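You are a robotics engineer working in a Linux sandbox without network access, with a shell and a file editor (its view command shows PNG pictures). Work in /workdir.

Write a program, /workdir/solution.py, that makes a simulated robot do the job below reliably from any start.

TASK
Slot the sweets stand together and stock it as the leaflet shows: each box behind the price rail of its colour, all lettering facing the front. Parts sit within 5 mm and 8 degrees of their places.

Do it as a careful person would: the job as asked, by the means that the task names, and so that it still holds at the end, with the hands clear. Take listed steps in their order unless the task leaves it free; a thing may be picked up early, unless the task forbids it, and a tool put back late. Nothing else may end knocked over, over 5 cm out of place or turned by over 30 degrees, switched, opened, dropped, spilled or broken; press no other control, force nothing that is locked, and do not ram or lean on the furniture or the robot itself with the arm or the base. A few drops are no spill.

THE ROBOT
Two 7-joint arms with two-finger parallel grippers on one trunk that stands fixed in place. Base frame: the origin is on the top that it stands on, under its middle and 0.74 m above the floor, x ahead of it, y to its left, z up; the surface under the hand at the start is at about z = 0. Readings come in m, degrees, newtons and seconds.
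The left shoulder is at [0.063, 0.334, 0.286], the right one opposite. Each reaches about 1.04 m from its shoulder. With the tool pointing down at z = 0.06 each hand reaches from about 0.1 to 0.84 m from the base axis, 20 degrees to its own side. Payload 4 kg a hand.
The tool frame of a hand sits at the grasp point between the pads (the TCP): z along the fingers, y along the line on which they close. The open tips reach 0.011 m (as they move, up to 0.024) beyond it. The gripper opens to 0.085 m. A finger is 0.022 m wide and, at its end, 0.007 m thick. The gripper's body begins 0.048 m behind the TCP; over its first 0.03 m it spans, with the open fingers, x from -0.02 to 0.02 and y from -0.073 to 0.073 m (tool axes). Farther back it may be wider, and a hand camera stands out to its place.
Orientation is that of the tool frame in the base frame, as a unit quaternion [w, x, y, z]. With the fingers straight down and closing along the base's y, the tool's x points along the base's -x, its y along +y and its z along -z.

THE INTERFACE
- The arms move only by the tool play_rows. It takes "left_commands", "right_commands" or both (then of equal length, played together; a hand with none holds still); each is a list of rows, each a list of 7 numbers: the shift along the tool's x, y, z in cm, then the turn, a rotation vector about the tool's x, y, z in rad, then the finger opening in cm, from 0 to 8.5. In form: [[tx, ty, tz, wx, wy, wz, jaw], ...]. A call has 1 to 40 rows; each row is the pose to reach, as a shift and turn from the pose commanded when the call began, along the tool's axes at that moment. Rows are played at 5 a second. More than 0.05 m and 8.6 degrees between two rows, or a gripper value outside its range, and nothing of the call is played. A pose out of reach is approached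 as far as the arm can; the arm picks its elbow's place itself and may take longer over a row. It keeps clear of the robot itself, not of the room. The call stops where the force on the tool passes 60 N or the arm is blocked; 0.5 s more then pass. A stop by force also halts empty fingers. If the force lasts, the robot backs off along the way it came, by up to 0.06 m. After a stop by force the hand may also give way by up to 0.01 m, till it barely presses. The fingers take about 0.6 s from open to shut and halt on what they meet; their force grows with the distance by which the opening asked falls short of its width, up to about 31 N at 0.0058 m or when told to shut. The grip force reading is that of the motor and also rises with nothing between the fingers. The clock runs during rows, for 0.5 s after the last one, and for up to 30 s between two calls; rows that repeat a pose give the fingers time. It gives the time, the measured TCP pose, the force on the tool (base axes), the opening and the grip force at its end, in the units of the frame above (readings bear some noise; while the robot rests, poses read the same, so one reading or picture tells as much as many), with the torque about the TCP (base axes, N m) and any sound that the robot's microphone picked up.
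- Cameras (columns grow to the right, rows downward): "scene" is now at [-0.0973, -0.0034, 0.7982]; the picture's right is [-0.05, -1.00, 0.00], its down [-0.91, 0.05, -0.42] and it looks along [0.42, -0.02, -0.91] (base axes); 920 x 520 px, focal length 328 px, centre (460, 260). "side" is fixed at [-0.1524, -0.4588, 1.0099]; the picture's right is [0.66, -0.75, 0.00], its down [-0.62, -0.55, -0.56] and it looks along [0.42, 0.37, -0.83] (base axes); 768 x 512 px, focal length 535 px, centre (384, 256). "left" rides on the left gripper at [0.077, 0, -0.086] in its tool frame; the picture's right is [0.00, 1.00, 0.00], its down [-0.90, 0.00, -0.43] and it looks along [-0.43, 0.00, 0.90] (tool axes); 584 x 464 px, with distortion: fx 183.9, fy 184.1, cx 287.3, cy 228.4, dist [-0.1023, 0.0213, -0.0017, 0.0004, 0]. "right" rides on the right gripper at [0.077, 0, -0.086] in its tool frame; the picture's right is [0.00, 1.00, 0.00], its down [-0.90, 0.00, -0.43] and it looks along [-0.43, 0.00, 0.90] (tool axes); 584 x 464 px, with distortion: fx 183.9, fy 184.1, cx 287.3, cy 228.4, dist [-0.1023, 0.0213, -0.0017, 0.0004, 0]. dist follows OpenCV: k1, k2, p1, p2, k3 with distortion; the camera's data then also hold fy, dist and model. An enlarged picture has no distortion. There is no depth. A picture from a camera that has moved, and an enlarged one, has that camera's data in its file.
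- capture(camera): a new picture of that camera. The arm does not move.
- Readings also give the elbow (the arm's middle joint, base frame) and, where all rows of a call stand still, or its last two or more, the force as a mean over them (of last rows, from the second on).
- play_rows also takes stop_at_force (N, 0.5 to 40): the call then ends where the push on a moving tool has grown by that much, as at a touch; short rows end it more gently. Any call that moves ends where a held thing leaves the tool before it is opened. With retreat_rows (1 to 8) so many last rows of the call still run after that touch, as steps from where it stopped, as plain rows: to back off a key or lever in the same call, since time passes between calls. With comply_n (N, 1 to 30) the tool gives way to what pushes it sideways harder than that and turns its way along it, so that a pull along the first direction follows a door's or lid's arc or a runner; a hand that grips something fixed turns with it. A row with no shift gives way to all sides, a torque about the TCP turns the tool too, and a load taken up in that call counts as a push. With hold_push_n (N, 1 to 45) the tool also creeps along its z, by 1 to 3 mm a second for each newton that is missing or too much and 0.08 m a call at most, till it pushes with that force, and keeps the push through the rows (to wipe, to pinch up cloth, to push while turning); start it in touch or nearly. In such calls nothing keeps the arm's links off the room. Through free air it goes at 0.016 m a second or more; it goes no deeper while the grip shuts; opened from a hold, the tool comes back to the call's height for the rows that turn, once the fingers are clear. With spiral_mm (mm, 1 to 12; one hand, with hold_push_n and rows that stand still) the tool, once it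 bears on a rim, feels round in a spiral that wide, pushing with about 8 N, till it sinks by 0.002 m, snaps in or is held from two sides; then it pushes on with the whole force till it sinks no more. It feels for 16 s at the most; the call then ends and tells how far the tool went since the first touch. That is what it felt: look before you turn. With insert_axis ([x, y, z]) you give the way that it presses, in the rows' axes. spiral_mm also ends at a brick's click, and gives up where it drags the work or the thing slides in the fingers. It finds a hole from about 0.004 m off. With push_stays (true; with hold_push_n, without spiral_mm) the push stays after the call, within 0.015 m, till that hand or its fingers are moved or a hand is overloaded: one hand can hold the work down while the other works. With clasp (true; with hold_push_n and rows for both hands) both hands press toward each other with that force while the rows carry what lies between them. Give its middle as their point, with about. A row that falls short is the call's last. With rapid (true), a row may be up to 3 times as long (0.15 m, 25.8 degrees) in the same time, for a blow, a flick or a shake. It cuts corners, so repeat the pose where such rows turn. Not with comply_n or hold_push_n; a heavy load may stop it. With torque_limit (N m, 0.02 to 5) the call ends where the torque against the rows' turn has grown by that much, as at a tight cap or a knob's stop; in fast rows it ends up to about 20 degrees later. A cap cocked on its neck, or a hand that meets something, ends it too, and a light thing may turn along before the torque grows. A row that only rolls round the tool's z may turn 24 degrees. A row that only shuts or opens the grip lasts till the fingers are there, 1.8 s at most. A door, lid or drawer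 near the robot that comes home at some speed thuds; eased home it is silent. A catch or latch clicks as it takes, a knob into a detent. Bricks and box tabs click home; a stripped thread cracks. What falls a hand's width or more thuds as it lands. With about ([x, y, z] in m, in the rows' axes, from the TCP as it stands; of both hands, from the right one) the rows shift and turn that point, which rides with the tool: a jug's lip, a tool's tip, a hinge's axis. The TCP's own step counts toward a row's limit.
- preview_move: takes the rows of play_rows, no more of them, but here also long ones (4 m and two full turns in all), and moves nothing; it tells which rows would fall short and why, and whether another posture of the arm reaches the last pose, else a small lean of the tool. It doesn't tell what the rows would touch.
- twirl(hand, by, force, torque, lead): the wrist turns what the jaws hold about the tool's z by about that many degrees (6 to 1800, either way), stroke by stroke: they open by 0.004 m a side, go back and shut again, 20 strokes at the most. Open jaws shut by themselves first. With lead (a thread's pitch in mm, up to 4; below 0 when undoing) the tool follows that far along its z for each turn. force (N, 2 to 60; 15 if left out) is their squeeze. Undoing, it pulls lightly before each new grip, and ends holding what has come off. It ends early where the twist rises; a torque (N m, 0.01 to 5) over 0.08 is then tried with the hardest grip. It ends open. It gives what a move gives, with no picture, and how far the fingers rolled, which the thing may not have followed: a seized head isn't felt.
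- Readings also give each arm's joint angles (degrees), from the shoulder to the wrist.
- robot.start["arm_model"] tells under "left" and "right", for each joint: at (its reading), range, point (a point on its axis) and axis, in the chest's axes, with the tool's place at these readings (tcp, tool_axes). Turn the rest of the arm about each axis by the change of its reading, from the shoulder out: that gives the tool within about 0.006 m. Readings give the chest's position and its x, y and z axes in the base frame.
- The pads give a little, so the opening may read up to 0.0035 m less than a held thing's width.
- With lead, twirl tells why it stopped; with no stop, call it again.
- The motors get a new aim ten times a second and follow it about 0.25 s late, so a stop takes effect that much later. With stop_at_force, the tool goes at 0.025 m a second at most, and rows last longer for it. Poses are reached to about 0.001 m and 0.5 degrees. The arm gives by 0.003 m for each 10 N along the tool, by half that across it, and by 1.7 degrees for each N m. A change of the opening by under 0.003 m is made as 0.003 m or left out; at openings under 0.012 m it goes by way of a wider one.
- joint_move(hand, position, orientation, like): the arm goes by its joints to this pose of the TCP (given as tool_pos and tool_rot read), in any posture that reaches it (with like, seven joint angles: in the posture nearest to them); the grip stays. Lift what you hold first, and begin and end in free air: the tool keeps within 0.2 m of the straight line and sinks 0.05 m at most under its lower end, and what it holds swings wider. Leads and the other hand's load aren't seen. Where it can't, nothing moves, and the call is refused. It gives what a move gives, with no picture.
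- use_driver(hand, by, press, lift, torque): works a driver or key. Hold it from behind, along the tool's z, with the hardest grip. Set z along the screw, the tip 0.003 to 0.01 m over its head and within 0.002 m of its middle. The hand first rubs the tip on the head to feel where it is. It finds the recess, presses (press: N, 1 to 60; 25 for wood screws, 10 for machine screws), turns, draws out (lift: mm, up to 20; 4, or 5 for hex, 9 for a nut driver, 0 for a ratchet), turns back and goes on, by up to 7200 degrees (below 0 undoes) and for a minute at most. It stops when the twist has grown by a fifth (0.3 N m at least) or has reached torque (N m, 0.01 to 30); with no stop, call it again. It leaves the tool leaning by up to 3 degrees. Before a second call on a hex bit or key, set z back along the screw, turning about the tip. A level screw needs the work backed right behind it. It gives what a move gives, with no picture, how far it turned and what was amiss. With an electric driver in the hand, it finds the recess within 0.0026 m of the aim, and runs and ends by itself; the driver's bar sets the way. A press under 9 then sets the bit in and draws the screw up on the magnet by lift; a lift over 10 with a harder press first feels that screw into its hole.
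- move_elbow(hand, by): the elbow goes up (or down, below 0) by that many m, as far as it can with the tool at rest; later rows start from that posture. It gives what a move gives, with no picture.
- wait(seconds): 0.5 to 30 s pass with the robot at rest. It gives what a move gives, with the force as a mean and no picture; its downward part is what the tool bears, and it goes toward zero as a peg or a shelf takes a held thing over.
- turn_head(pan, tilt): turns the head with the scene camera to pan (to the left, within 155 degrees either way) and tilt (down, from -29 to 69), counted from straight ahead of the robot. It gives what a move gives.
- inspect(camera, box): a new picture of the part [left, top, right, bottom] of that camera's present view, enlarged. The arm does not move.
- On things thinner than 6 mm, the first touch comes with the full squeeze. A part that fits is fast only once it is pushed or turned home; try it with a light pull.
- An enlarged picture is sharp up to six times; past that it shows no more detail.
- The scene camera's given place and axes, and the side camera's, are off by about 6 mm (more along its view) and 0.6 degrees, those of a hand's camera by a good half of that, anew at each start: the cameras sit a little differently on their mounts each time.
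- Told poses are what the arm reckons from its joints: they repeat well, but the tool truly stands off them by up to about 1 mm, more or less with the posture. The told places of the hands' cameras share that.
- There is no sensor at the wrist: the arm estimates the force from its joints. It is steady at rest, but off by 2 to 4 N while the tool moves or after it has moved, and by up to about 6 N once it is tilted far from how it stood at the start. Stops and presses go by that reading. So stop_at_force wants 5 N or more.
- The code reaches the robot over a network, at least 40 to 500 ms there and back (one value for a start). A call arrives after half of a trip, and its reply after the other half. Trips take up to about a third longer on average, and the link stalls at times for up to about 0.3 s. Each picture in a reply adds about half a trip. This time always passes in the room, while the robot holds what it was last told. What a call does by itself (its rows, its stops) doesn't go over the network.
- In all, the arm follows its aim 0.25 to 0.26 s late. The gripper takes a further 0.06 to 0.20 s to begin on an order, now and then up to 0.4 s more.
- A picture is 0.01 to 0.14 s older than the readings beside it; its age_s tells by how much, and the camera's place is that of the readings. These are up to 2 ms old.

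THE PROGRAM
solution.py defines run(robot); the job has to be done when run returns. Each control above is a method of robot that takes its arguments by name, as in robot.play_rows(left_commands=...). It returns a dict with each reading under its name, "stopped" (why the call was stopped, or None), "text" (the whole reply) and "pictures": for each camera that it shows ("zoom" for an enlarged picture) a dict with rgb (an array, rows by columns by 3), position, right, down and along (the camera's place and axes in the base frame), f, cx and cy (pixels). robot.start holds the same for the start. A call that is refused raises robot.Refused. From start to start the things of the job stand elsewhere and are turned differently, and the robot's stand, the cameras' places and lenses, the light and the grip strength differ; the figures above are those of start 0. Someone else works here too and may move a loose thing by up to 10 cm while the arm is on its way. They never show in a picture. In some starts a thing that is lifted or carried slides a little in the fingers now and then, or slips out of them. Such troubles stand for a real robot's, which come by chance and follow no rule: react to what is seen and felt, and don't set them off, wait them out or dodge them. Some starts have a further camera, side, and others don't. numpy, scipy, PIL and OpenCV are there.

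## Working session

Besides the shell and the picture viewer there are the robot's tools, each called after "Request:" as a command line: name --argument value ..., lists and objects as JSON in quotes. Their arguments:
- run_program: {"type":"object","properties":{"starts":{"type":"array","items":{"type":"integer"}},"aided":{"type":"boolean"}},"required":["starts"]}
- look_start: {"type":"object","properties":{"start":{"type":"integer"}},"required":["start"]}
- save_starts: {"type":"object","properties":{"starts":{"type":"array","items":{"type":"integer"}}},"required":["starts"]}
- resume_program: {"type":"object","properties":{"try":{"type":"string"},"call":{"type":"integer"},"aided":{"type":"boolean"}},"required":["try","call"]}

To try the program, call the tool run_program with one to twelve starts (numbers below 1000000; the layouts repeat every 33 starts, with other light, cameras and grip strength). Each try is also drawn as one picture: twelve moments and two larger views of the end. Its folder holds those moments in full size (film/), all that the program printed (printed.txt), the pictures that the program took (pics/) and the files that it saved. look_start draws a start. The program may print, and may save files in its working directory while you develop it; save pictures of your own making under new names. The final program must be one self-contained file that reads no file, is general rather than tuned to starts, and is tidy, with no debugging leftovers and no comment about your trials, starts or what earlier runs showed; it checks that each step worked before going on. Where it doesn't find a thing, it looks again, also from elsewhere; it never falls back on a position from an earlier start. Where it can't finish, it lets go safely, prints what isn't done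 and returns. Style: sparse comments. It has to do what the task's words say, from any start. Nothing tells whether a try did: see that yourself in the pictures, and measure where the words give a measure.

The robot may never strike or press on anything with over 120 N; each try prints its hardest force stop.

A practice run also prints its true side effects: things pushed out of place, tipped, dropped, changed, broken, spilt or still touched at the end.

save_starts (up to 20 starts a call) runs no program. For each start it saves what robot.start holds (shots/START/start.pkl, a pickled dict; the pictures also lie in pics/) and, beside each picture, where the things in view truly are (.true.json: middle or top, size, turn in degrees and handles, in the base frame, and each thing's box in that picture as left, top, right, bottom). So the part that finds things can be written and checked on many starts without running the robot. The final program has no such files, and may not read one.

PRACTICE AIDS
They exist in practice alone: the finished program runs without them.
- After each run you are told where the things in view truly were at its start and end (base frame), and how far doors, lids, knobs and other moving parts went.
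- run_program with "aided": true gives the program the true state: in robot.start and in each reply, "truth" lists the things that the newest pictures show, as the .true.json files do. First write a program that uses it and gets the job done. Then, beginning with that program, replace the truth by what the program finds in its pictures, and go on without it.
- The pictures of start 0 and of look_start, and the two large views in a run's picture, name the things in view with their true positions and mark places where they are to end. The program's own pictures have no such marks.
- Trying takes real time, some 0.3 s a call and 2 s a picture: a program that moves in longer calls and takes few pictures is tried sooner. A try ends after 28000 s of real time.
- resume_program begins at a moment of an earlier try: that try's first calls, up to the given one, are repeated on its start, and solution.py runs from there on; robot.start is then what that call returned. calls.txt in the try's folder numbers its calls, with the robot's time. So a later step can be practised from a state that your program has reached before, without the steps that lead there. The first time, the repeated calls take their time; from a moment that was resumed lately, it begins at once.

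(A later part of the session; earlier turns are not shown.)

View /workdir/m.png

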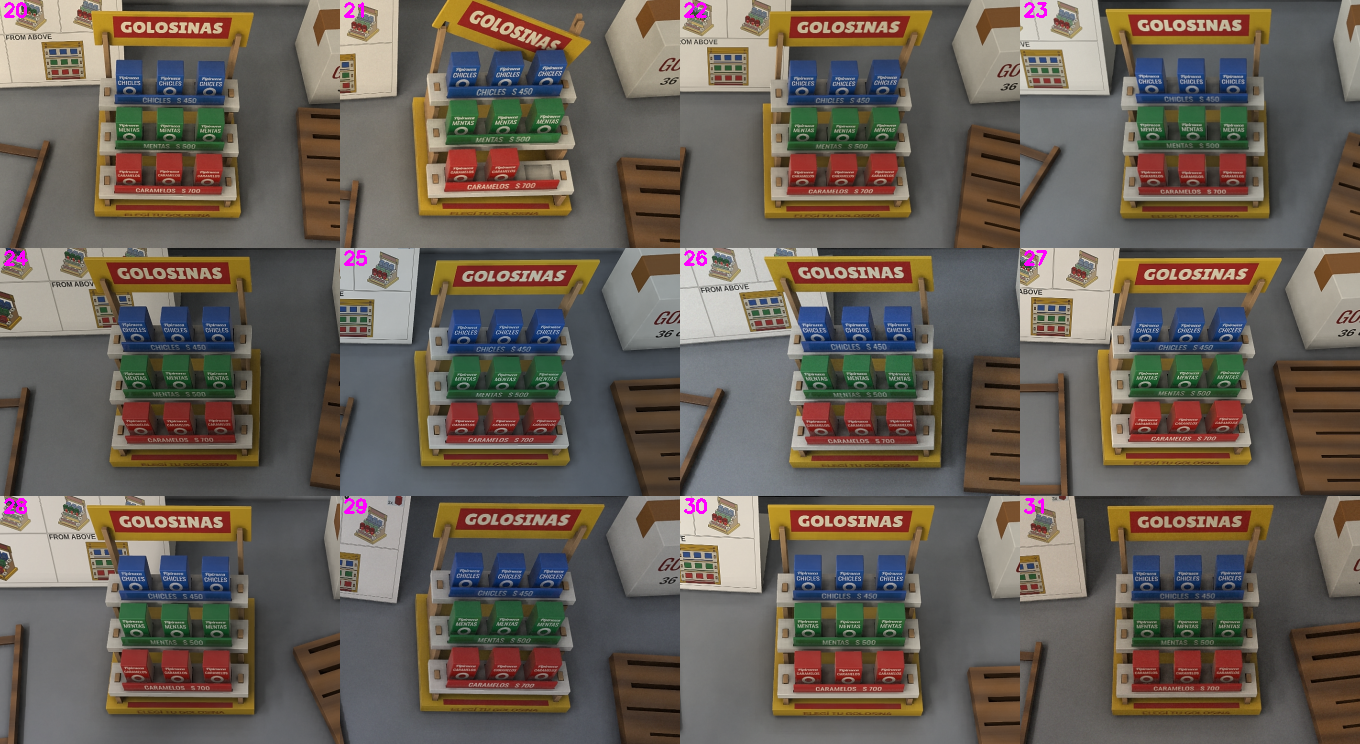

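```bash
cd /workdir && cat src/p5_job.py
```

```text
# ---------------------------------------------------------------- the bench

RACK_TOP, RACK_PITCH = 18., 44.
RACK = Solid.of((-155, 101, -126, 126, 0, RACK_TOP))
RACK_LEVEL = Solid.of((-2000, 2000, -2000, 2000, 0, RACK_TOP))
KIT = [('header', 'yellow', 1), *[('rail', c, 1) for c in ROW_COLOURS], ('side', 'tan', 2), ('shelf', 'white', 3),
       *[('box', c, 3) for c in ROW_COLOURS]]
# Likely errors along and about a part's axes: where it lies, in the fingers, and on its seat.
LYING = {'side': (6, 5, 1, 1.5, .4, 2), 'shelf': (5, 6, 5, 3, 8, 2.5), 'header': (5, 8, 1, .4, 2, 2),
         'rail': (6, 10, 1, .4, 3, 2.5), 'box': (8, 8, .8, .3, .3, 8), 'fallen': (6, 6, 0, 0, 0, 3)}
PLAY = {'side': (.5, .4, 0, 1, 0, .15), 'shelf': (.5, .8, 0, 0, 0, .25), 'header': (.6, .8, 0, 0, 1.5, .3),
        'rail': (.4, .5, 0, 0, 3, .25), 'box': (.8, .8, 0, 0, 0, 1.5)}
# The things behind the work: where to look for each, from the base, and how far round.
PROPS = {'carton': (shift(210, -360), (40, 40, 0, 0, 0, 8)),
         'leaflet': (shift(115, 355) @ turn(Y, 25), (85, 60, 0, 0, 3, 12))}
# How far sideways and outward the hand leans to look at the base.
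STATIONS = ((.3, .15), (0, .45), (-.3, .15), (0, -.1))
# Places to look at, from the base.
HAUNTS = ((-150, 330), (-150, -330), (-230, 0), (-340, 440), (-340, -440), (60, 330), (60, -330), (190, 0))


def hand_eye(told, seen, rough):
    """The camera's offset and the base's pose that best explain the views of the base, and each view's misfit."""
    def errors(v):
        base = rough @ twist(v[6:])
        rows = [untwist(inv(base) @ A @ twist(v[:6]) @ B) / (.4, .4, .5, .1, .1, .08) for A, B in zip(told, seen)]
        return np.r_[np.ravel(rows), v[:6] / (4, 4, 4, .5, .5, .5), base[2, 3] / .5, base[2, :2] / .001]

    v = np.zeros(12)
    for _ in range(4):
        e = errors(v)
        J = np.array([errors(v + d) - e for d in 1e-3 * np.eye(12)]).T / 1e-3
        v -= np.linalg.lstsq(J, e, rcond=None)[0]
    return twist(v[:6]), rough @ twist(v[6:]), abs(errors(v)[:-9]).reshape(-1, 6).max(1)


class Seat:
    """A place in the stand: it rests on supports, and the part enters it by depth."""

    def __init__(self, name, kind, colour, supports, spot, depth):
        self.name, self.kind, self.colour = name, kind, colour
        self.supports, self.spot, self.depth = supports, np.array(spot, float), depth
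        self.part = None

    def goal(self):
        frames = [s.part.T for s in self.supports]
        if len(frames) == 1:
            return frames[0] @ shift(*self.spot)
        left, right = (apply(T, self.spot + (0, 0, self.depth)) for T in frames)
        y = unit(left - right)
        x = unit(np.cross(y, Z))
        return pose((left + right) / 2, np.array([x, y, np.cross(x, y)]).T) @ shift(z=-self.depth)

    def goals(self):
        leans = (0, 2.5, 4, 5) if self.kind == 'rail' else (0,)
        return [(self.goal() @ turn(Z, a), leans) for a in ((0, 180) if self.kind == 'box' else (0,))]

    def nearest(self, T):
        return min((goal for goal, _ in self.goals()), key=lambda goal: apart(goal, T)[1])

    def error(self, T):
        return untwist(inv(self.nearest(T)) @ T)

    def holds(self, T):
        error = self.error(T)
        return abs(error[:3]).max() < 3.5 and (abs(error[3:]) < 7 + 2 * np.array(PLAY[self.kind][3:])).all()

    def takes(self, part):
        return (part.kind, part.colour) == (self.kind, self.colour)

    def ready(self):
        return not self.part and all(s.part for s in self.supports)

    def spare(self):
        """By how much two supports stand too far apart."""
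        if len(self.supports) == 1:
            return 0.
        left, right = (apply(s.part.T, self.spot + (0, 0, self.depth)) for s in self.supports)
        return norm(left - right) - 2 * SIDE_Y


def leaflet(base):
    """The seats in the order of the leaflet's steps."""
    foot = Seat('base', 'base', 'yellow', [], (0, 0, 0), 0)
    foot.part = base
    sides = [Seat(f'{name} side', 'side', 'tan', [foot], (0, y, BASE_TOP - SLOT_DEPTH), SLOT_DEPTH)
             for name, y in zip(HANDS, (SIDE_Y, -SIDE_Y))]
    shelves = [Seat(f'{name} shelf', 'shelf', 'white', sides, (x, 0, z), TAB_HEIGHT)
               for name, x, z in zip(('lowest', 'middle', 'top'), STEP_X, STEP_Z)]
    header = Seat('header', 'header', 'yellow', sides, (POST_X, 0, HEADER_FOOT), 15.)
    rows = list(zip(ROW_COLOURS, shelves))[::-1]
    rails = [Seat(f'{colour} rail', 'rail', colour, [shelf], (GROOVE_X, 0, SHELF_TOP - GROOVE_DEPTH), GROOVE_DEPTH)
             for colour, shelf in rows]
    boxes = [Seat(f'{name} {colour} box', 'box', colour, [shelf], (POCKET_X, y, SHELF_TOP - POCKET_DEPTH), POCKET_DEPTH)
             for colour, shelf in rows for name, y in (('left', POCKET_PITCH), ('middle', 0), ('right', -POCKET_PITCH))]
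    return sides + shelves + [header] + rails + boxes


def patch(centre, x, y, z=(0, 60)):
    return np.array(list(itertools.product((-x, 0, x), (-y, 0, y), z))) + (*centre[:2], 0)


class Bench:
    """What is known of the things on the table, and the means to get about and to look for them."""

    def __init__(self, robot):
        self.body = Body(robot)
        self.base = self.rack = None
        self.parts, self.props, self.seats = [], [], []
        self.clutter = np.zeros((0, 3))
        self.vacated, self.last_seen = [], {}
        self.backdrop, self.right_limit = Solid.of(), -np.inf

    # ------------------------------------------------------------ what is known

    def stand(self):
        return [self.base] + [p for p in self.parts if p.seat]

    def steady(self):
        return [p for p in self.stand() if p.kind in ('base', 'shelf')]

    def level(self):
        """Sets right what cannot change: the base lies flat and each part rests on its supports."""
        fix = flat(*self.base.T[:2, 3], 0, heading(self.base.T)) @ inv(self.base.T)
        errors = {seat: seat.error(seat.part.T) for seat in self.seats if seat.part}
        for part in self.stand():
            part.T = fix @ part.T
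        for seat, error in errors.items():
            seat.part.T = seat.nearest(seat.part.T) @ twist(error * np.greater(PLAY[seat.kind], 0))

    def outlines(self, views, parts):
        return [Outline(view, part, self.scenery(part)) for view in views for part in parts]

    def loose(self):
        held = [arm.held for arm in self.body.arms]
        return [p for p in self.parts if not p.seat and p not in held]

    def lose(self, part):
        note('  lost', part, np.round(part.centre()))  #D
        self.parts.remove(part)
        self.last_seen[part.kind, part.colour] = part.T
        if part.seat:
            part.seat.part = None

    def lacking(self):
        return [(kind, colour) for kind, colour, count in KIT
                for _ in range(count - sum((p.kind, p.colour) == (kind, colour) for p in self.parts))]

    def scenery(self, *without):
        solids = [p.solid() for p in [self.base] + self.parts + self.props if p not in without]
        if self.rack is not None:
            solids.append(RACK.at(self.rack))
        return Solid.join(solids)

    def fence(self):
        """Behind the work stand the leaflet, a carton and the wall: room that the arms keep out of."""
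        x, y = self.base.T[:2, 3]

        def behind(kind, least, gap):
            return max([x + least] + [p.solid().corners()[:, 0].max() + gap for p in self.loose() if p.kind == kind])
        zones = {'leaflet': Solid.of((0, 150, 130, 640, 0, 320)).at(shift(behind('shelf', 50, 28), y, 0) @ turn(Y, 18)),
                 'carton': Solid.of((behind('side', 125, 56), x + 370, y - 520, y - 240, 0, 135)),
                 'wall': Solid.of((x + 350, x + 500, y - 900, y + 900, 0, 1200))}
        zones.update({p.kind: p.solid().grown(4) for p in self.props})
        self.backdrop = Solid.join(zones.values())
        self.right_limit = min(y - 625, -440)

    def room(self, arm, *without, other=None):
        mate = self.body.other(arm)
        q = mate.q if other is None else other
        T = mate.kin.forward(q)[0]
        solids = [MAST_PLATE, self.backdrop, hand_solid(mate.width).at(T)]
        if mate.held:
            solids.append(mate.held.shape.solid.at(T @ mate.grip))
        if self.base:
            solids.append(self.scenery(arm.held, mate.held, *without))
        return Room(Solid.join(solids), np.vstack([MAST, mate.kin.spheres(q)[0]]), self.clutter, self.right_limit)

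    # ------------------------------------------------------------ getting about

    def go(self, arm, q):
        body, room = self.body, self.room(arm)
        for _ in range(4):
            if abs(arm.q - q).max() < 22 and sum(apart(arm.T, arm.kin.forward(q)[0][0])) < 4:
                return
            rise, postures, sink = route(arm, room, q)
            if rise and not body.move(arm, shift(z=rise) @ arm.aim, 30):
                raise Setback('the way up is blocked')
            rows, fit = glide(arm, room, postures)
            note('route', arm.name, rise, len(postures), sink, np.round(q), 'rows %d' % len(rows) if fit else 'joints')  #D
            try:
                while postures and not fit:
                    body.swing(arm, postures[0])
                    postures.pop(0)
            except Refusal:
                rows = glide(arm, room, postures)[0]
                body.play(arm, rows[:len(rows) // 2 + 2])
                continue
            if fit and not body.play(arm, rows) or sink and not body.move(arm, shift(z=-sink) @ arm.aim, 25):
                raise Setback(f'the way of the {arm.name} arm is blocked')
            return
        raise Setback(f'the {arm.name} arm does not get there')

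    def rest(self, arm, lean=25):
        self.go(arm, arm.rest(lean))

    def rest_both(self):
        for arm in sorted(self.body.arms, key=lambda a: -a.T[2, 3]):
            self.rest(arm)

    def viewpoint(self, arm, P, distance, aside=0., unlike=(), leans=(.15, .45, .8, -.3, -.7)):
        """A posture from which the arm's camera shows the points P."""
        target, room = P.mean(0), self.room(arm)
        out = unit((target - arm.kin.points[1]) * (1, 1, 0))
        hand, options = hand_solid(arm.width), []
        for i, lean in enumerate(leans):
            z = unit(lean * out + aside * np.cross(Z, out) - Z)
            x = unit(np.cross(np.cross(z, out), z))
            for a in range(0, 360, 30):
                T = pose(target - distance * z, np.array([x, np.cross(z, x), z]).T) @ turn(Z, a) @ shift(-60, 0, 86)
                eye = (T @ self.body.mounts[arm.name])[:3, 3]
                for q in arm.kin.postures(T)[:3 * (T[0, 3] > 80)]:
                    if arm.kin.margin(q)[0] > 10 and sweep_gaps(arm, room, q[None]).min() > 28:
                        blocked = np.mean(spheres_hide(np.vstack([room.spheres, arm.kin.spheres(q)[0]]), eye, P)
                                          | hand.at(T).hides(eye, P))
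                        wish = travel(arm.q, q) - min([apart(T, other)[1] - 100 for other in unlike], default=0) / 12
                        options.append((i + 12 * blocked + abs(q[2]) / 40 + wish, q))
            if options and min(o[0] for o in options) < i + 5:
                break
        if not options:
            raise Setback(f'the {arm.name} hand has no view of that place')
        return min(options, key=lambda o: o[0])[1]

    def peer(self, arm, P, distance, **wishes):
        self.rest(self.body.other(arm))
        self.go(arm, self.viewpoint(arm, P, distance, **wishes))
        return self.body.look(arm.name, P)

    def encircle(self, P, distance, count=3):
        """Views of the points from several sides, by the nearer hand as far as it gets there."""
        views = []
        for arm in sorted(self.body.arms, key=lambda arm: norm(arm.kin.points[1] - P.mean(0))):
            for wishes in ({'aside': .6}, {'aside': -.6}, {'leans': (.8, -.7, .3, 0)}):
                with suppress(Setback):
                    views.append(self.peer(arm, P, distance, **wishes))
                if len(views) == count:
                    return views
        return views

    # ------------------------------------------------------------ finding things

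    def find_base(self):
        body = self.body
        for name in ('scene', *HANDS):
            view = body.look(name, patch((380, 0), 260, 480))
            found = detect(view, 'base', 'yellow', (50, 800, -600, 600), Solid.of(), None, 2)
            keep('base', view, [r[0] for r in found], found)  #D
            for part, share, amount in sorted(found, key=lambda r: -r[2]):
                if share > .5 and amount > 70:
                    return part
        raise Setback('the base is not in sight')

    def fit(self, views, parts, freedom, spread, enough=.75, blurs=(2., 1.2, .7), reaches=(2., 1.2, .8)):
        """Refines a freedom; where the parts then agree poorly, searches the spread for something better."""
        refine(self.outlines(views, parts), [freedom], reaches)
        result = agreement(self.outlines(views, parts))
        if result[0] < enough:
            poses, v = [member.T for member in freedom.members], freedom.v.copy()
            search(self.outlines(views, parts), freedom, spread, blurs)
            found, freedom.v = freedom.v, np.zeros(6)
            refine(self.outlines(views, parts), [freedom], reaches)
            freedom.v += found
            better = agreement(self.outlines(views, parts))
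            if better[0] > result[0] + .05 and better[1] > 12:
                return better
            for member, T in zip(freedom.members, poses):
                member.T = T
            freedom.v = v
        return result

    def register(self, view, spread):
        """Corrects a view's pose by the stand."""
        parts, before = self.steady(), self.base.T
        result = self.fit([view], parts, Freedom(parts, spread, before), spread)
        back = before @ inv(self.base.T)
        for member in parts + [view]:
            member.T = back @ member.T
        return result

    def anchor(self, view):
        """Follows the stand in a view from the head, which stays put; tells whether the stand is found."""
        self.level()
        before, eye = self.base.T, view.T
        share, amount = self.register(view, (4, 4, 3, .2, .2, .5))
        for reach in (15, 40, 110, 110, 110):
            if share < .55:
                view.T = eye
                spread = (reach, reach, 0, 0, 0, 5 + reach / 4)
                blurs = (2 + reach / 20, 1.5 + reach / 40, 2, 1)
                self.fit([view], self.steady(), Freedom(self.stand(), spread, self.base.T), spread, .55, blurs)
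                share, amount = self.register(view, (3, 3, 3, .2, .2, .5))
        found = share > .55 and amount > 30
        T = eye @ inv(view.T) @ self.base.T
        T = flat(*T[:2, 3], 0, heading(T))
        moved, turned = apart(before, T)
        note('  anchor', np.round((share, amount, moved, turned), 2))  #D
        fix = (T if found and (moved > 2.5 or turned > .6) else before) @ inv(self.base.T)
        for member in self.stand() + [view]:
            member.T = fix @ member.T
        return found

    def calibrate(self, arm):
        """Finds how the hand's camera sits, from four unlike views of the base that agree."""
        poses, sights, rough = [], [], self.base.T
        for i, (aside, lean) in enumerate(STATIONS * 3):
            x, y = rough[:2, 3]
            view = self.peer(arm, apply(rough, patch((0, 0), 135, 145, (0, BASE_TOP))), 310,
                             aside=aside, unlike=poses[-3:], leans=(lean, .15, .45, .8))
            poses.append(arm.T)
            for base, share, amount in detect(view, 'base', 'yellow', (x - 250, x + 250, y - 250, y + 250),
                                              Solid.of(), None, 1):
                keep('calibration', view, [base], (share, amount))  #D
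                if share > .66 - .01 * i and amount > 80:
                    sights.append((view.told, inv(view.T) @ base.T))
                    rough = base.T
            if len(sights) == 4:
                offset, T, misfits = hand_eye(*zip(*sights), rough)
                note('calibration', arm.name, untwist(offset), untwist(T), round(misfits.max(), 1))  #D
                if misfits.max() < 1.2 + .35 * i:
                    self.body.cameras[arm.name].offset, self.base.T = offset, T
                    return
                sights.pop(misfits.argmax() if misfits.max() < 12 else 0)
        raise Setback(f'the {arm.name} camera does not show the base well')

    def sightings(self, view, kind, colour, count):
        x, y = self.base.T[:2, 3]
        known = [self.base] + self.parts
        scenery = Solid.join([p.solid() for p in known] + [RACK_LEVEL] * (kind in ('header', 'rail', 'side')))
        if kind == 'side':
            slots = () if self.rack is None else (self.rack @ shift(RACK_PITCH * i, 0, 6) for i in (1, 2))
            return [settle(kind, colour, T @ turn(Z, a), view, scenery) for T in slots for a in (-90, 90)]
        ignored = Solid.join(p.solid() for p in known if p.colour == colour or (p.kind, colour) == ('header', 'red'))
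        return detect(view, kind, colour, (-160, x + 150, y - 640, y + 640), scenery, ignored, count + 1)

    def take_stock(self, views):
        """Adds the parts that the views show and that are not known yet; tells which kinds are still lacking."""
        had = len(self.parts)  #D
        for kind, colour, _ in KIT:
            count = self.lacking().count((kind, colour))
            found = [(amount * share ** 2 * min(view.scale(part.centre()), 1.2), part)
                     for view in (views if count else ())
                     for part, share, amount in self.sightings(view, kind, colour, count)
                     if share > .5 and amount > .12 * len(part.shape.points)]
            for _, part in sorted(found, key=lambda r: -r[0]):
                if count and part.solid().gap(Solid.join(p.solid() for p in [self.base] + self.parts)) > -3.:
                    self.parts.append(part)
                    note('found', part, np.round(untwist(part.T), 1), round(_))  #D
                    count -= 1
                    if kind == 'header' and self.rack is None:
                        self.rack = flat(*part.T[:2, 3], 0, heading(part.T))
        for v in views * (len(self.parts) != had or bool(self.lacking())): keep('stock', v, self.parts, self.lacking(), self)  #D
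        return self.lacking()

    def find_props(self, views):
        """Measures the things behind the work, where the views show them better than earlier ones."""
        for kind, (place, spread) in PROPS.items():
            known = [p for p in self.props if p.kind == kind]
            prop, others = Part(kind, 'white', self.base.T @ place), self.scenery(*known)
            for scale, blurs in ((1, (8, 5, 3, 2)), (.12, (2, 1.2, .7))):
                freedom = Freedom([prop], np.multiply(spread, scale ** np.repeat((1, .6), 3)), pose(prop.T[:3, 3]))
                outlines = [Outline(view, prop, others) for view in views]
                search(outlines, freedom, freedom.sigma, blurs)
                refine(outlines, [freedom])
            share, prop.amount = agreement(outlines)
            note('prop', kind, untwist(inv(self.base.T) @ prop.T), round(share, 2), round(prop.amount))  #D
            if share > .45 and prop.amount > max([30] + [p.amount for p in known]):
                self.props = [p for p in self.props if p not in known] + [prop]
        self.fence()

    def stand_view(self, top=120):
        return self.body.look('scene', apply(self.base.T, np.vstack([patch((0, 0), 150, 160, (0, 120)),
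                                                                     patch((POST_X, 0), 0, 120, [top])])))

    def scene_views(self):
        self.rest_both()
        x, y = self.base.T[:2, 3]
        return [self.body.look('scene', patch((x - 150, y + side * 260), 300, 400)) for side in (1, -1)]

    def calibrate_head(self):
        self.rest_both()
        view = self.stand_view()
        for _ in range(3):
            share, _ = self.register(view, (14, 14, 14, .6, .6, 1.5))
            note('scene', share, _, untwist(inv(view.told) @ view.T))  #D
            if share > .6:
                self.body.cameras['scene'].offset = inv(view.told) @ view.T
                return
        raise Setback('the head camera does not show the base well')

    def survey(self):
        body = self.body
        self.parts, self.props, self.rack = [], [], None
        self.rest_both()
        body.face_table()
        self.base = self.find_base()
        self.fence()
        views = []
        for arm, side in zip(body.arms, (1, -1)):
            self.calibrate(arm)
            x, y = self.base.T[:2, 3]
            views.append(self.peer(arm, patch((x - 150, y + side * 330), 200, 260), 450))
        self.level()
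        self.calibrate_head()
        overview = self.scene_views() + views
        self.take_stock(overview)
        for offset in HAUNTS:
            if self.lacking():
                self.take_stock(self.encircle(patch(self.base.T[:2, 3] + offset, 230, 230), 440, 1))
        self.rest_both()
        self.find_props([body.look('scene', patch(self.base.T[:2, 3] + (200, 50), 120, 560, (0, 250)))] + overview)
        self.clutter = np.vstack([self.timber(view) for view in views])
        self.seats = leaflet(self.base)

    def track(self, part, view):
        before = part.T
        share, _ = locate(part, view, self.scenery(part), LYING['fallen' if part.fallen() else part.kind])
        note('  track', part, np.round((share, _), 2), untwist(inv(before) @ part.T))  #D
        if share < .5:
            part.T = before
        return share >= .5

    def in_view(self, part, view):
        """The share of the part's edge points that the view should show."""
        return len(Outline(view, part, self.scenery(part)).points) / len(part.shape.points)

    def follow(self, views, parts):
        """Follows loose parts in the views, and forgets those that are gone."""
        for part in parts:
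            near = [v for v in views if norm(v.eye - part.centre()) < 400 or part.shape.size.min() > 10]
            shown = sorted((v for v in near if self.in_view(part, v) > .25), key=lambda v: -v.scale(part.centre()))
            if shown and not any(self.track(part, view) for view in shown):
                self.lose(part)

    def timber(self, view):
        """Points of the wooden frame that the shelves lie on."""
        shelves = Solid.join(p.solid() for p in self.loose() if p.kind == 'shelf')
        if not len(shelves.c):
            return np.zeros((0, 3))
        (x0, y0, _), (x1, y1, _) = shelves.corners().min(0) - 40, shelves.corners().max(0) + 40
        wood = view.from_above(view.tone('tan') * view.open_mask(self.scenery()), 11, (x0, x1, y0, y1), 3.) > .22
        i, j = np.nonzero(cv2.morphologyEx(np.uint8(wood), cv2.MORPH_OPEN, np.ones((2, 2), np.uint8), anchor=(0, 0)))
        P = np.c_[x0 + 3. * i, y0 + 3. * j, np.full(len(i), 9.)]
        return P[shelves.distance(P).min(0) < 40]

    # ------------------------------------------------------------ finding a part that has gone astray

    def alike(self, colour):
        """The known things that show the colour."""
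        solids = [p.solid() for p in [self.base] + self.parts + self.props if p.colour == colour or p in self.props
                  or (p.kind, colour) in (('header', 'red'), ('header', 'tan'), ('base', 'tan'))]
        if colour == 'red':
            solids.append(Solid.of((-110, -100, -85, 85, BASE_TOP - 1, BASE_TOP)).at(self.base.T))
        if colour == 'tan' and self.rack is not None:
            solids.append(RACK.at(self.rack))
        return Solid.join(solids)

    def discover(self, kind, colour, views, P, likely, least):
        """The part that best explains what the views show round the points and that isn't known yet."""
        if len(views) < 2:
            return None
        area, scenery = np.c_[P.min(0), P.max(0)][:2].ravel(), self.scenery()
        alike = {c: self.alike(c) for c in [colour] + ['red'] * (kind == 'header')}
        traces = [Traces(view, alike, area, scenery) for view in views]
        kindred, found = [p for p in self.parts if p.kind == kind], []
        shape, clouds = SHAPES[kind], lumps(traces, area, 3)
        seeds = [strewn(lump) for lump in clouds + 2 * clouds[:1]]
        if norm(likely[:2, 3] - P.mean(0)[:2]) < 150:
            seeds[1:1] = [toppled(shape, likely) for _ in range(3)]
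        for poses in [None] + seeds:
            rough = [likely] if poses is None else coverings(traces, shape, poses)
            part, share, amount = pick_out(kind, colour, views, rough, scenery, likely)
            note('  discover', kind, colour, np.round(part.centre()), round(share, 2), round(amount))  #D
            if share > least and amount > .2 * len(part.shape.points) and not any(part.doubles(p) for p in kindred):
                found.append((part, share, amount))
                if share > .75 and amount > .45 * len(part.shape.points):
                    break
        best = max(found, key=merit, default=[None])[0]
        for v in views: keep('discover', v, [best] * bool(best), best and untwist(best.T), self)  #D
        return best

    def seek(self, kind, colour):
        """Looks for a part however it lies, first where it was last, and then measures it from close by."""
        last = self.last_seen.get((kind, colour), self.base.T)
        for spot in [apply(last, SHAPES[kind].centre)[:2], *(self.base.T[:2, 3] + HAUNTS)]:
            P = patch(spot, 270, 270)
            self.rest_both()
            views = [self.body.look('scene', P)] + self.encircle(P, 470, 2)
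            self.find_props(views)
            part = self.discover(kind, colour, views, P, last, .55)
            if not part:
                self.follow(views, self.loose())
                part = self.discover(kind, colour, views, P, last, .55)
            if part:
                P = part.shape.solid.grown(35).at(part.T).corners()
                self.parts.append(part)
                close = self.encircle(P, 260)
                self.parts.remove(part)
                part = self.discover(kind, colour, close, P, part.T, .62)
            if part:
                others, part.stray = self.loose(), True
                self.parts.append(part)
                self.follow(views + close, others)
                return part
        raise Setback(f'a {colour} {kind} is not to be found')

    def sits(self, part, views):
        """Whether the views show the part in its seat, with its lettering the right way round."""
        before, play = part.T, Freedom([part], np.add(PLAY[part.kind], (.6, .6, .6, .6, .6, .3)))
        share, _ = self.fit(views, [part], play, 2 * play.sigma + (0, 0, part.seat.depth, 2, 2, 0), .8)
        orient(part, views, self.scenery(part), part.T, trust=.06)
        note('  sits', part.seat.name, round(share, 2), round(_), part.seat.error(part.T))  #D
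        found, part.T = part.T, before
        return share > .45 and part.seat.holds(found)

    def find_stand(self):
        self.rest_both()
        view = self.stand_view(max(120, *(p.solid().corners()[:, 2].max() for p in self.stand())))
        if not self.anchor(view):
            raise Setback('the stand is not in sight')
        return view

    def audit(self):
        """Checks the parts that lie uppermost in the stand, from close by where the head leaves a doubt."""
        view = self.find_stand()
        bearing = {s for seat in self.seats if seat.part for s in seat.supports}
        doubtful = [p for p in self.parts if p.seat and p.seat not in bearing and not self.sits(p, [view])]
        keep('audit', view, self.stand(), [str(p) for p in doubtful], self)  #D
        if doubtful:
            views = self.encircle(Solid.join(p.solid() for p in self.stand()).corners(), 330)
            for view in views:
                self.register(view, (4, 4, 4, .3, .3, .4))
            for part in doubtful:
                if not self.sits(part, views):
                    self.lose(part)
```

```bash
cd /workdir && sed -n 1,300p src/p6_job.py
```

```text
# ---------------------------------------------------------------- the job

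# For each long part: the axis along which it lies, and how far from the middle its two ends enter.
ENDS = {'side': (X, 102.), 'rail': (Y, 85.), 'shelf': (Y, SIDE_Y), 'header': (Y, SIDE_Y), 'box': (Y, 20.)}
LEAD = 7.
DITHER = (0, 0, .8, -.8, 0, 1.5, -1.5, 0)
MEETING_SPOTS = ((350, 320), (420, 370), (330, 450), (500, 420))
PATIENCE = 90.
FAULTS = (Setback, ValueError, ArithmeticError, LookupError, cv2.error)


class Job(Bench):
    def __init__(self, robot):
        super().__init__(robot)
        self.handled, self.banned = None, set()

    # ------------------------------------------------------------ choosing what to do

    def cheapest(self, parts, choice, onward):
        arms, other = self.body.arms, self.body.other
        tolls = {arm: 3. * (other(arm).T[2, 3] < 500) for arm in arms}
        for lean in (25, 55):
            plans = [best_plan(part, choice[part.kind], {a: self.room(a, part, other=other(a).rest(lean)) for a in arms},
                               tolls, onward, self.banned) for part in parts]
            if any(plans):
                plan = min(filter(None, plans), key=lambda p: p.cost)
                plan.rest = lean
                return plan
        return None

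    def direct(self, parts, goals):
        def onward(arm, room, grasp, picks):
            return best_place(arm, room, goals, grasp, grasp.G, picks)
        return self.cheapest(parts, GRASPS, onward)

    def receptions(self, giver, part, G, held, seat, ways):
        """Grasps by which the other arm can take over a part held at G and bring it to the seat, cheapest first."""
        taker, found = self.body.other(giver), []
        room = self.room(taker, part, other=giver.rest())
        for grasp in GRASPS[part.kind]:
            if ways.get((taker, grasp), True) and (gap := hands_gap(part, G, held, grasp)) > 6:
                if (taker, grasp) not in ways:
                    ways[taker, grasp] = best_place(taker, room, seat.goals(), grasp, grasp.G, [(0, taker.rest())])
                if ways[taker, grasp]:
                    found.append((grasp.cost + (14 - gap) / 2 + ways[taker, grasp].cost, grasp))
            if len(found) > 7:
                break
        return sorted(found, key=lambda r: r[0])

    def relayed(self, part, seat):
        """A plan in which one hand takes the part anyhow and hands it to the other."""
        ways = {}

        def onward(arm, room, grasp, picks):
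            found = self.receptions(arm, part, grasp.G, grasp, seat, ways)
            return Way(found[0][0] + min(c for c, _ in picks), None, 0, arm.rest()) if found else None
        return self.cheapest([part], SPARE_GRASPS, onward)

    def free_spots(self, part, lie=np.eye(4), *shunned):
        """Poses on the table where the part would be clear of everything, the roomy ones first."""
        x, y = self.base.T[:2, 3]
        spots = [T for kind, T in self.vacated if kind == part.kind and T[2, 2] > .95]
        table = itertools.product(np.arange(70, x + 61, 30), y + np.arange(-510, 511, 30), (0,), (0, 90))
        spots += sorted((flat(*spot) @ lie for spot in table), key=lambda T: norm(T[:2, 3] - (250, 0)))
        site = Solid.of((x - 135, x + 125, y - 135, y + 135, 0, 200))
        others = Solid.join([self.scenery(part), self.backdrop, MAST_PLATE, site, *shunned])
        posts = np.vstack([MAST[:5]] + [arm.kin.spheres(arm.q)[0, :5] for arm in self.body.arms])
        frames = Solid.join(SHAPES[kind].solid.at(T) for kind, T in self.vacated if kind == 'shelf' and T[2, 3] > 8)
        taken = []
        for room, T in itertools.product((22, 8), spots):
            solid = part.shape.solid.at(T)
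            low = solid.corners().min(0)
            if low[0] > 2 * room and solid.gap(others) > room and solid.gap_to_spheres(posts) > 16 + 2 * room \
                    and all(apart(T, other)[0] > 50 for other in taken) \
                    and (low[2] > 2 or solid.distance(self.clutter).min(initial=99) > room + 3
                         and solid.gap(frames) > room - 12):
                taken.append(T)
                yield T

    def aside(self, part, seat=None, *shunned):
        """A plan that sets the part down on the table; with a seat, so that it can be taken from there to that."""
        lying = part.T
        for T in itertools.islice(self.free_spots(part, np.eye(4), *shunned), 8 * (part.kind in ('box', 'shelf'))):
            plan = self.direct([part], [(T @ turn(Z, a), (0,)) for a in ((0, 180) if T[2, 3] < 2 else (0,))])
            if plan:
                part.T = plan.way.goal
                onward = seat is None or self.direct([part], seat.goals())
                part.T = lying
                if onward:
                    return plan
        return None

    def plans(self, seat):
        """Ways toward filling the seat, the simplest first, each with the seat if it ends there."""
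        way = SHAPES[seat.kind].solid.at([shift(z=h) @ seat.goal() for h in (0, 15, 30)])
        fitting = [p for p in self.loose() if seat.takes(p)]
        blocking = [p for p in self.loose() if p.solid().gap(way) < 1][:1]
        groups = [blocking] if blocking else [[p for p in fitting if p.stray], [p for p in fitting if not p.stray]]
        for parts in groups:
            parts = [p for p in parts if p in fitting]
            yield self.direct(parts, seat.goals()), seat
            for part in parts:
                yield self.aside(part, seat), None
                yield self.relayed(part, seat), seat
        wanted = Solid.join(p.solid() for p in blocking or fitting)
        for part in blocking + [p for p in self.loose() if p not in fitting and p.solid().gap(wanted) < 38]:
            yield self.aside(part, None, wanted.grown(25)), None

    def plan(self):
        empty = [seat for seat in self.seats if not seat.part]
        due = [s for s in empty if s.kind == 'rail'] if empty[0].kind == 'rail' else empty[:1]
        for seat in due:
            for plan, end in self.plans(seat):
                if plan:
                    plan.seat = end
                    return plan
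        for part, seat in itertools.product(self.loose(), due):
            if part.stray and seat.takes(part):
                self.handled = part
                self.drag(part, seat)
                break
        raise Setback(f'there is no way to bring the {empty[0].name} to its place')

    def drag(self, part, seat):
        """Draws a part that offers no hold into the open, with the shut fingertips pressed on it."""
        body, lying, began = self.body, part.T, time.process_time()
        rooms = {arm: self.room(arm, part, other=body.other(arm).rest()) for arm in body.arms}
        for move in escapes(part, rooms[body.arms[0]]):
            if time.process_time() - began > PATIENCE:
                return
            part.T = pose(move) @ lying
            useful = self.direct([part], seat.goals()) or self.relayed(part, seat)
            part.T = lying
            options = [(*way, arm) for arm in body.arms if useful for way in presses(arm, rooms[arm], part, move)]
            if options:
                _, q, T, arm = min(options, key=lambda o: o[0])
                note('drag', part, arm.name, move, np.round(untwist(T)))  #D
                self.rest(body.other(arm))
                body.set_jaw(arm, 0)
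                self.go(arm, q)
                body.move(arm, shift(z=12) @ T)
                if not body.move(arm, shift(z=-5) @ T, 3, stop_at_force=5) and (arm.T - T)[2, 3] < 6:
                    body.move(arm, pose(move) @ arm.aim, 6, hold_push_n=7)
                    note('  dragged', untwist(inv(T) @ arm.T), arm.force)  #D
                    part.T, arm.aim = pose(move) @ part.T, arm.T
                body.move(arm, shift(z=HOVER) @ arm.aim, 20)
                return

    # ------------------------------------------------------------ taking a part

    def shown(self, name, P):
        """Those of the points that the robot doesn't hide from the camera."""
        hands, arms = self.body.blockers()
        eye = self.body.camera_pose(name)[:3, 3]
        seen = ~(hands.hides(eye, P) | spheres_hide(arms, eye, P))
        return P[seen] if seen.sum() > 3 else P

    def examine(self, arm, part, spot):
        """Measures a part under the hand, and its neighbours."""
        body = self.body
        near = [p for p in self.loose() if p is not part and p.solid().gap(part.solid(), 70.) < 70]
        view = body.look(arm.name, self.shown(arm.name, np.vstack([apply(part.T, part.shape.points), patch(spot, 70, 70)])))
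        found = self.track(part, view)
        self.follow([view], near)
        keep('pick', view, [part] + near, None, self)  #D
        if not found:
            self.lose(part)
        if self.lacking():
            raise Setback('a part is not where it was')

    def fetch(self):
        body = self.body
        for _ in range(8):
            plan = self.plan()
            arm, part, grasp = plan.arm, plan.part, plan.grasp
            note('plan', plan.seat.name if plan.seat else 'ASIDE %s' % untwist(plan.way.goal), arm.name, 'cost %.1f' % plan.cost, 'at', np.round(untwist(part.T)), 'G', np.round(grasp.G[:3, 3]), np.round(grasp.G[:3, 2], 2), np.round(grasp.G[:3, 0], 1), grasp.width, plan.opening, plan.way.lean, plan.rest, 'RELAY' * (plan.way.goal is None))  #D
            self.rest(body.other(arm), plan.rest)
            body.set_jaw(arm, plan.opening)
            self.go(arm, plan.pick)
            expected = part.T
            self.examine(arm, part, (part.T @ grasp.G)[:3, 3])
            moved, turned = apart(expected, part.T)
            if moved > 20 or turned > 15 or pick_gap(self.room(arm, part), part, grasp, plan.opening) < 1.5:
                continue
            if not body.reaches(arm, part.T @ grasp.G):
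                note('  out of reach')  #D
                self.banned.add((arm, grasp))
                continue
            self.handled, lying, up = part, part.T, upward(part, grasp)
            self.seize(arm, part, grasp, up)
            self.vacated.append((part.kind, lying))
            if not body.play(arm, [pose(h * up) @ arm.aim for h in (3, 9, 18, 32, 48, HOVER)]):
                raise Setback(f'the {part} does not come up')
            return plan
        raise Setback('there is no hold on the next part')

    def grip(self, arm, part, grasp):
        self.body.set_jaw(arm, grasp.width - 3.2 if part.kind == 'box' else 0)
        return -min(1.6 if part.kind == 'box' else 3.6, grasp.width / 2) < arm.width - grasp.width < 2 + grasp.askew / 6

    def seize(self, arm, part, grasp, up):
        """Comes down on the part, against the direction up, and closes the fingers on it."""
        body, T, opening = self.body, part.T @ grasp.G, arm.jaw
        body.move(arm, pose(48 * up) @ T)
        there = any(body.move(arm, T, 5., stop_at_force=9) or (arm.T - T)[:3, 3] @ up < 3 for _ in range(2))
        if not there or not self.grip(arm, part, grasp):
            note('  missed', there, arm.width, untwist(inv(T) @ arm.T))  #D
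            self.banned.add((arm, grasp))
            body.set_jaw(arm, opening)
            body.move(arm, pose(HOVER * up) @ T)
            raise Setback(f'the fingers did not get hold of the {part}')
        note('  gripped', round(arm.width, 1), arm.force, untwist(inv(T) @ arm.T))  #D
        arm.held, arm.held_width, arm.grasp = part, arm.width, grasp
        arm.grip = twist(untwist(inv(arm.T) @ T) * (1, 0, 1, 0, 1, 0)) @ inv(grasp.G)

    def let_go(self, arm, nudge=np.eye(4)):
        """Opens a little first, so that a thin part that is flicked falls back upright."""
        body, grasp, part = self.body, arm.grasp, arm.held
        arm.held = None
        if part.kind == 'side':
            body.play(arm, [arm.aim] * 4, jaw=12.5)
        body.set_jaw(arm, grasp.release)
        body.play(arm, [shift(z=h) @ nudge @ arm.aim for h in (3, 6, 10, 20, 38, HOVER)])

    def way_to(self, arm, goals, least):
        return best_place(arm, self.room(arm), goals, arm.grasp, inv(arm.grip), [(0, arm.q)], least)

    def set_down(self, arm, way):
        part, T = arm.held, way.goal @ inv(arm.grip)
        self.go(arm, arm.kin.solve(shift(z=HOVER) @ T, way.posture)[0][0])
        self.body.move(arm, shift(z=25) @ T, 20)
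        self.body.move(arm, shift(z=-2) @ T, 4, stop_at_force=7)
        self.let_go(arm)
        part.T = way.goal

    def put_away(self, arm):
        """Sets down what the hand holds, where such a part lay or else on the free table."""
        part = arm.held
        self.rest(self.body.other(arm))
        lie = turn(Y, 180) @ arm.grip
        lie = shift(z=-part.shape.solid.at(lie).corners()[:, 2].min()) @ lie
        others = Solid.join(p.solid() for p in [self.base] + self.parts if p is not part)
        former = [T for kind, T in self.vacated[::-1] if kind == part.kind and part.shape.solid.at(T).gap(others) > 1]
        for least in (1., -4.):
            for T in itertools.chain(former, self.free_spots(part, lie)):
                goals = [(T @ flip, (0,)) for flip in part.shape.flips[:1 if part.kind == 'side' else 4]]
                if way := self.way_to(arm, goals, least):
                    return self.set_down(arm, way)
        raise Setback(f'there is no place to put the {part} down')

    # ------------------------------------------------------------ passing a part from hand to hand

    def meet(self, giver, D):
        """Brings the hands together so that the free one stands back from the pose D of the giver's tool frame."""
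        taker, options = self.body.other(giver), []
        room = self.room(giver, other=taker.rest())
        facing = aligning(unit(apply(D, WRIST) - WRIST), unit(taker.kin.points[1] - giver.kin.points[1]))
        for (toll, (x, z)), angle in itertools.product(enumerate(MEETING_SPOTS), range(0, 360, 30)):
            A = shift(x, max(0, self.right_limit + 590), z) @ turn(Y, angle) @ facing @ pose(-D[:3, 3] / 2)
            for first, a in sorted(stances(giver, room, A, 0 * Z, giver.width), key=lambda s: s[0])[:1]:
                if sweep_gaps(giver, room, a[None]).min() > 28:
                    rest = self.room(taker, other=a)
                    options += [(toll + first + second + travel(giver.q, a) / 2, a, b)
                                for second, b in stances(taker, rest, A @ D, -2 * (A @ D)[:3, 2], taker.jaw)
                                if sweep_gaps(taker, rest, b[None]).min() > 10]
        if options:
            _, a, b = min(options, key=lambda o: o[0])
            note('  meet', len(options), round(_, 1), np.round(a), np.round(b))  #D
            self.rest(taker)
            self.go(giver, a)
            self.go(taker, b)
        return bool(options)

    def regard(self, giver):
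        """Measures a held part with the cameras of both hands."""
        part = giver.held
        P = part.shape.solid.grown(22).at(part.T).corners()
        views = [self.body.look(arm.name, P) for arm in (giver, self.body.other(giver))]
        self.body.check_hold(giver)
        eye, pinch, askew, results = views[0].T, giver.T @ shift(z=15), giver.grasp.askew, []
        across = max(np.vstack([part.T[:3, :3].T, -part.T[:3, :3].T]), key=lambda axis: axis @ pinch[:3, 1])
        squared = pinch @ aligning(across @ pinch[:3, :3], Y) @ inv(pinch) @ part.T
        flips = part.shape.flips if part.kind == 'shelf' else [np.eye(4)]
        for rough, flip in itertools.product([part.T] + [squared] * bool(askew), flips):
            part.T, views[0].T = rough @ flip, eye
            play = Freedom([part], (3, .6 + askew / 24, 3, 1.5 + askew / 3, 4, 1), pinch)
            self.fit(views, [part], play, (12, 2, 10, 3 + askew / 2, 14, 2), .85, (1.5, .9, .5), (2., 1.2))
            mismatch = Freedom([views[0], part], (1.5, 1.5, 1.5, .3, .3, .3), giver.T)
            for reaches in ((2., 1.2), (1., .7)):
                refine(self.outlines(views, [part]), [play, mismatch], reaches)
            results.append((part.T, *agreement(self.outlines(views, [part])), views[0].T))
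            note('  regard', play.v, mismatch.v, np.round([agreement(self.outlines([v], [part])) for v in views], 2).ravel())  #D
        part.T, share, _, views[0].T = max(results, key=merit)
        for v in views: keep('regard', v, [part], None, self)  #D
        if share < .4:
            raise Setback(f'the {part} is not in the hand as it should be')
        orient(part, views, self.scenery(part), part.T)
        giver.grip = inv(giver.T) @ part.T

    def hand_over(self, giver, seat):
```

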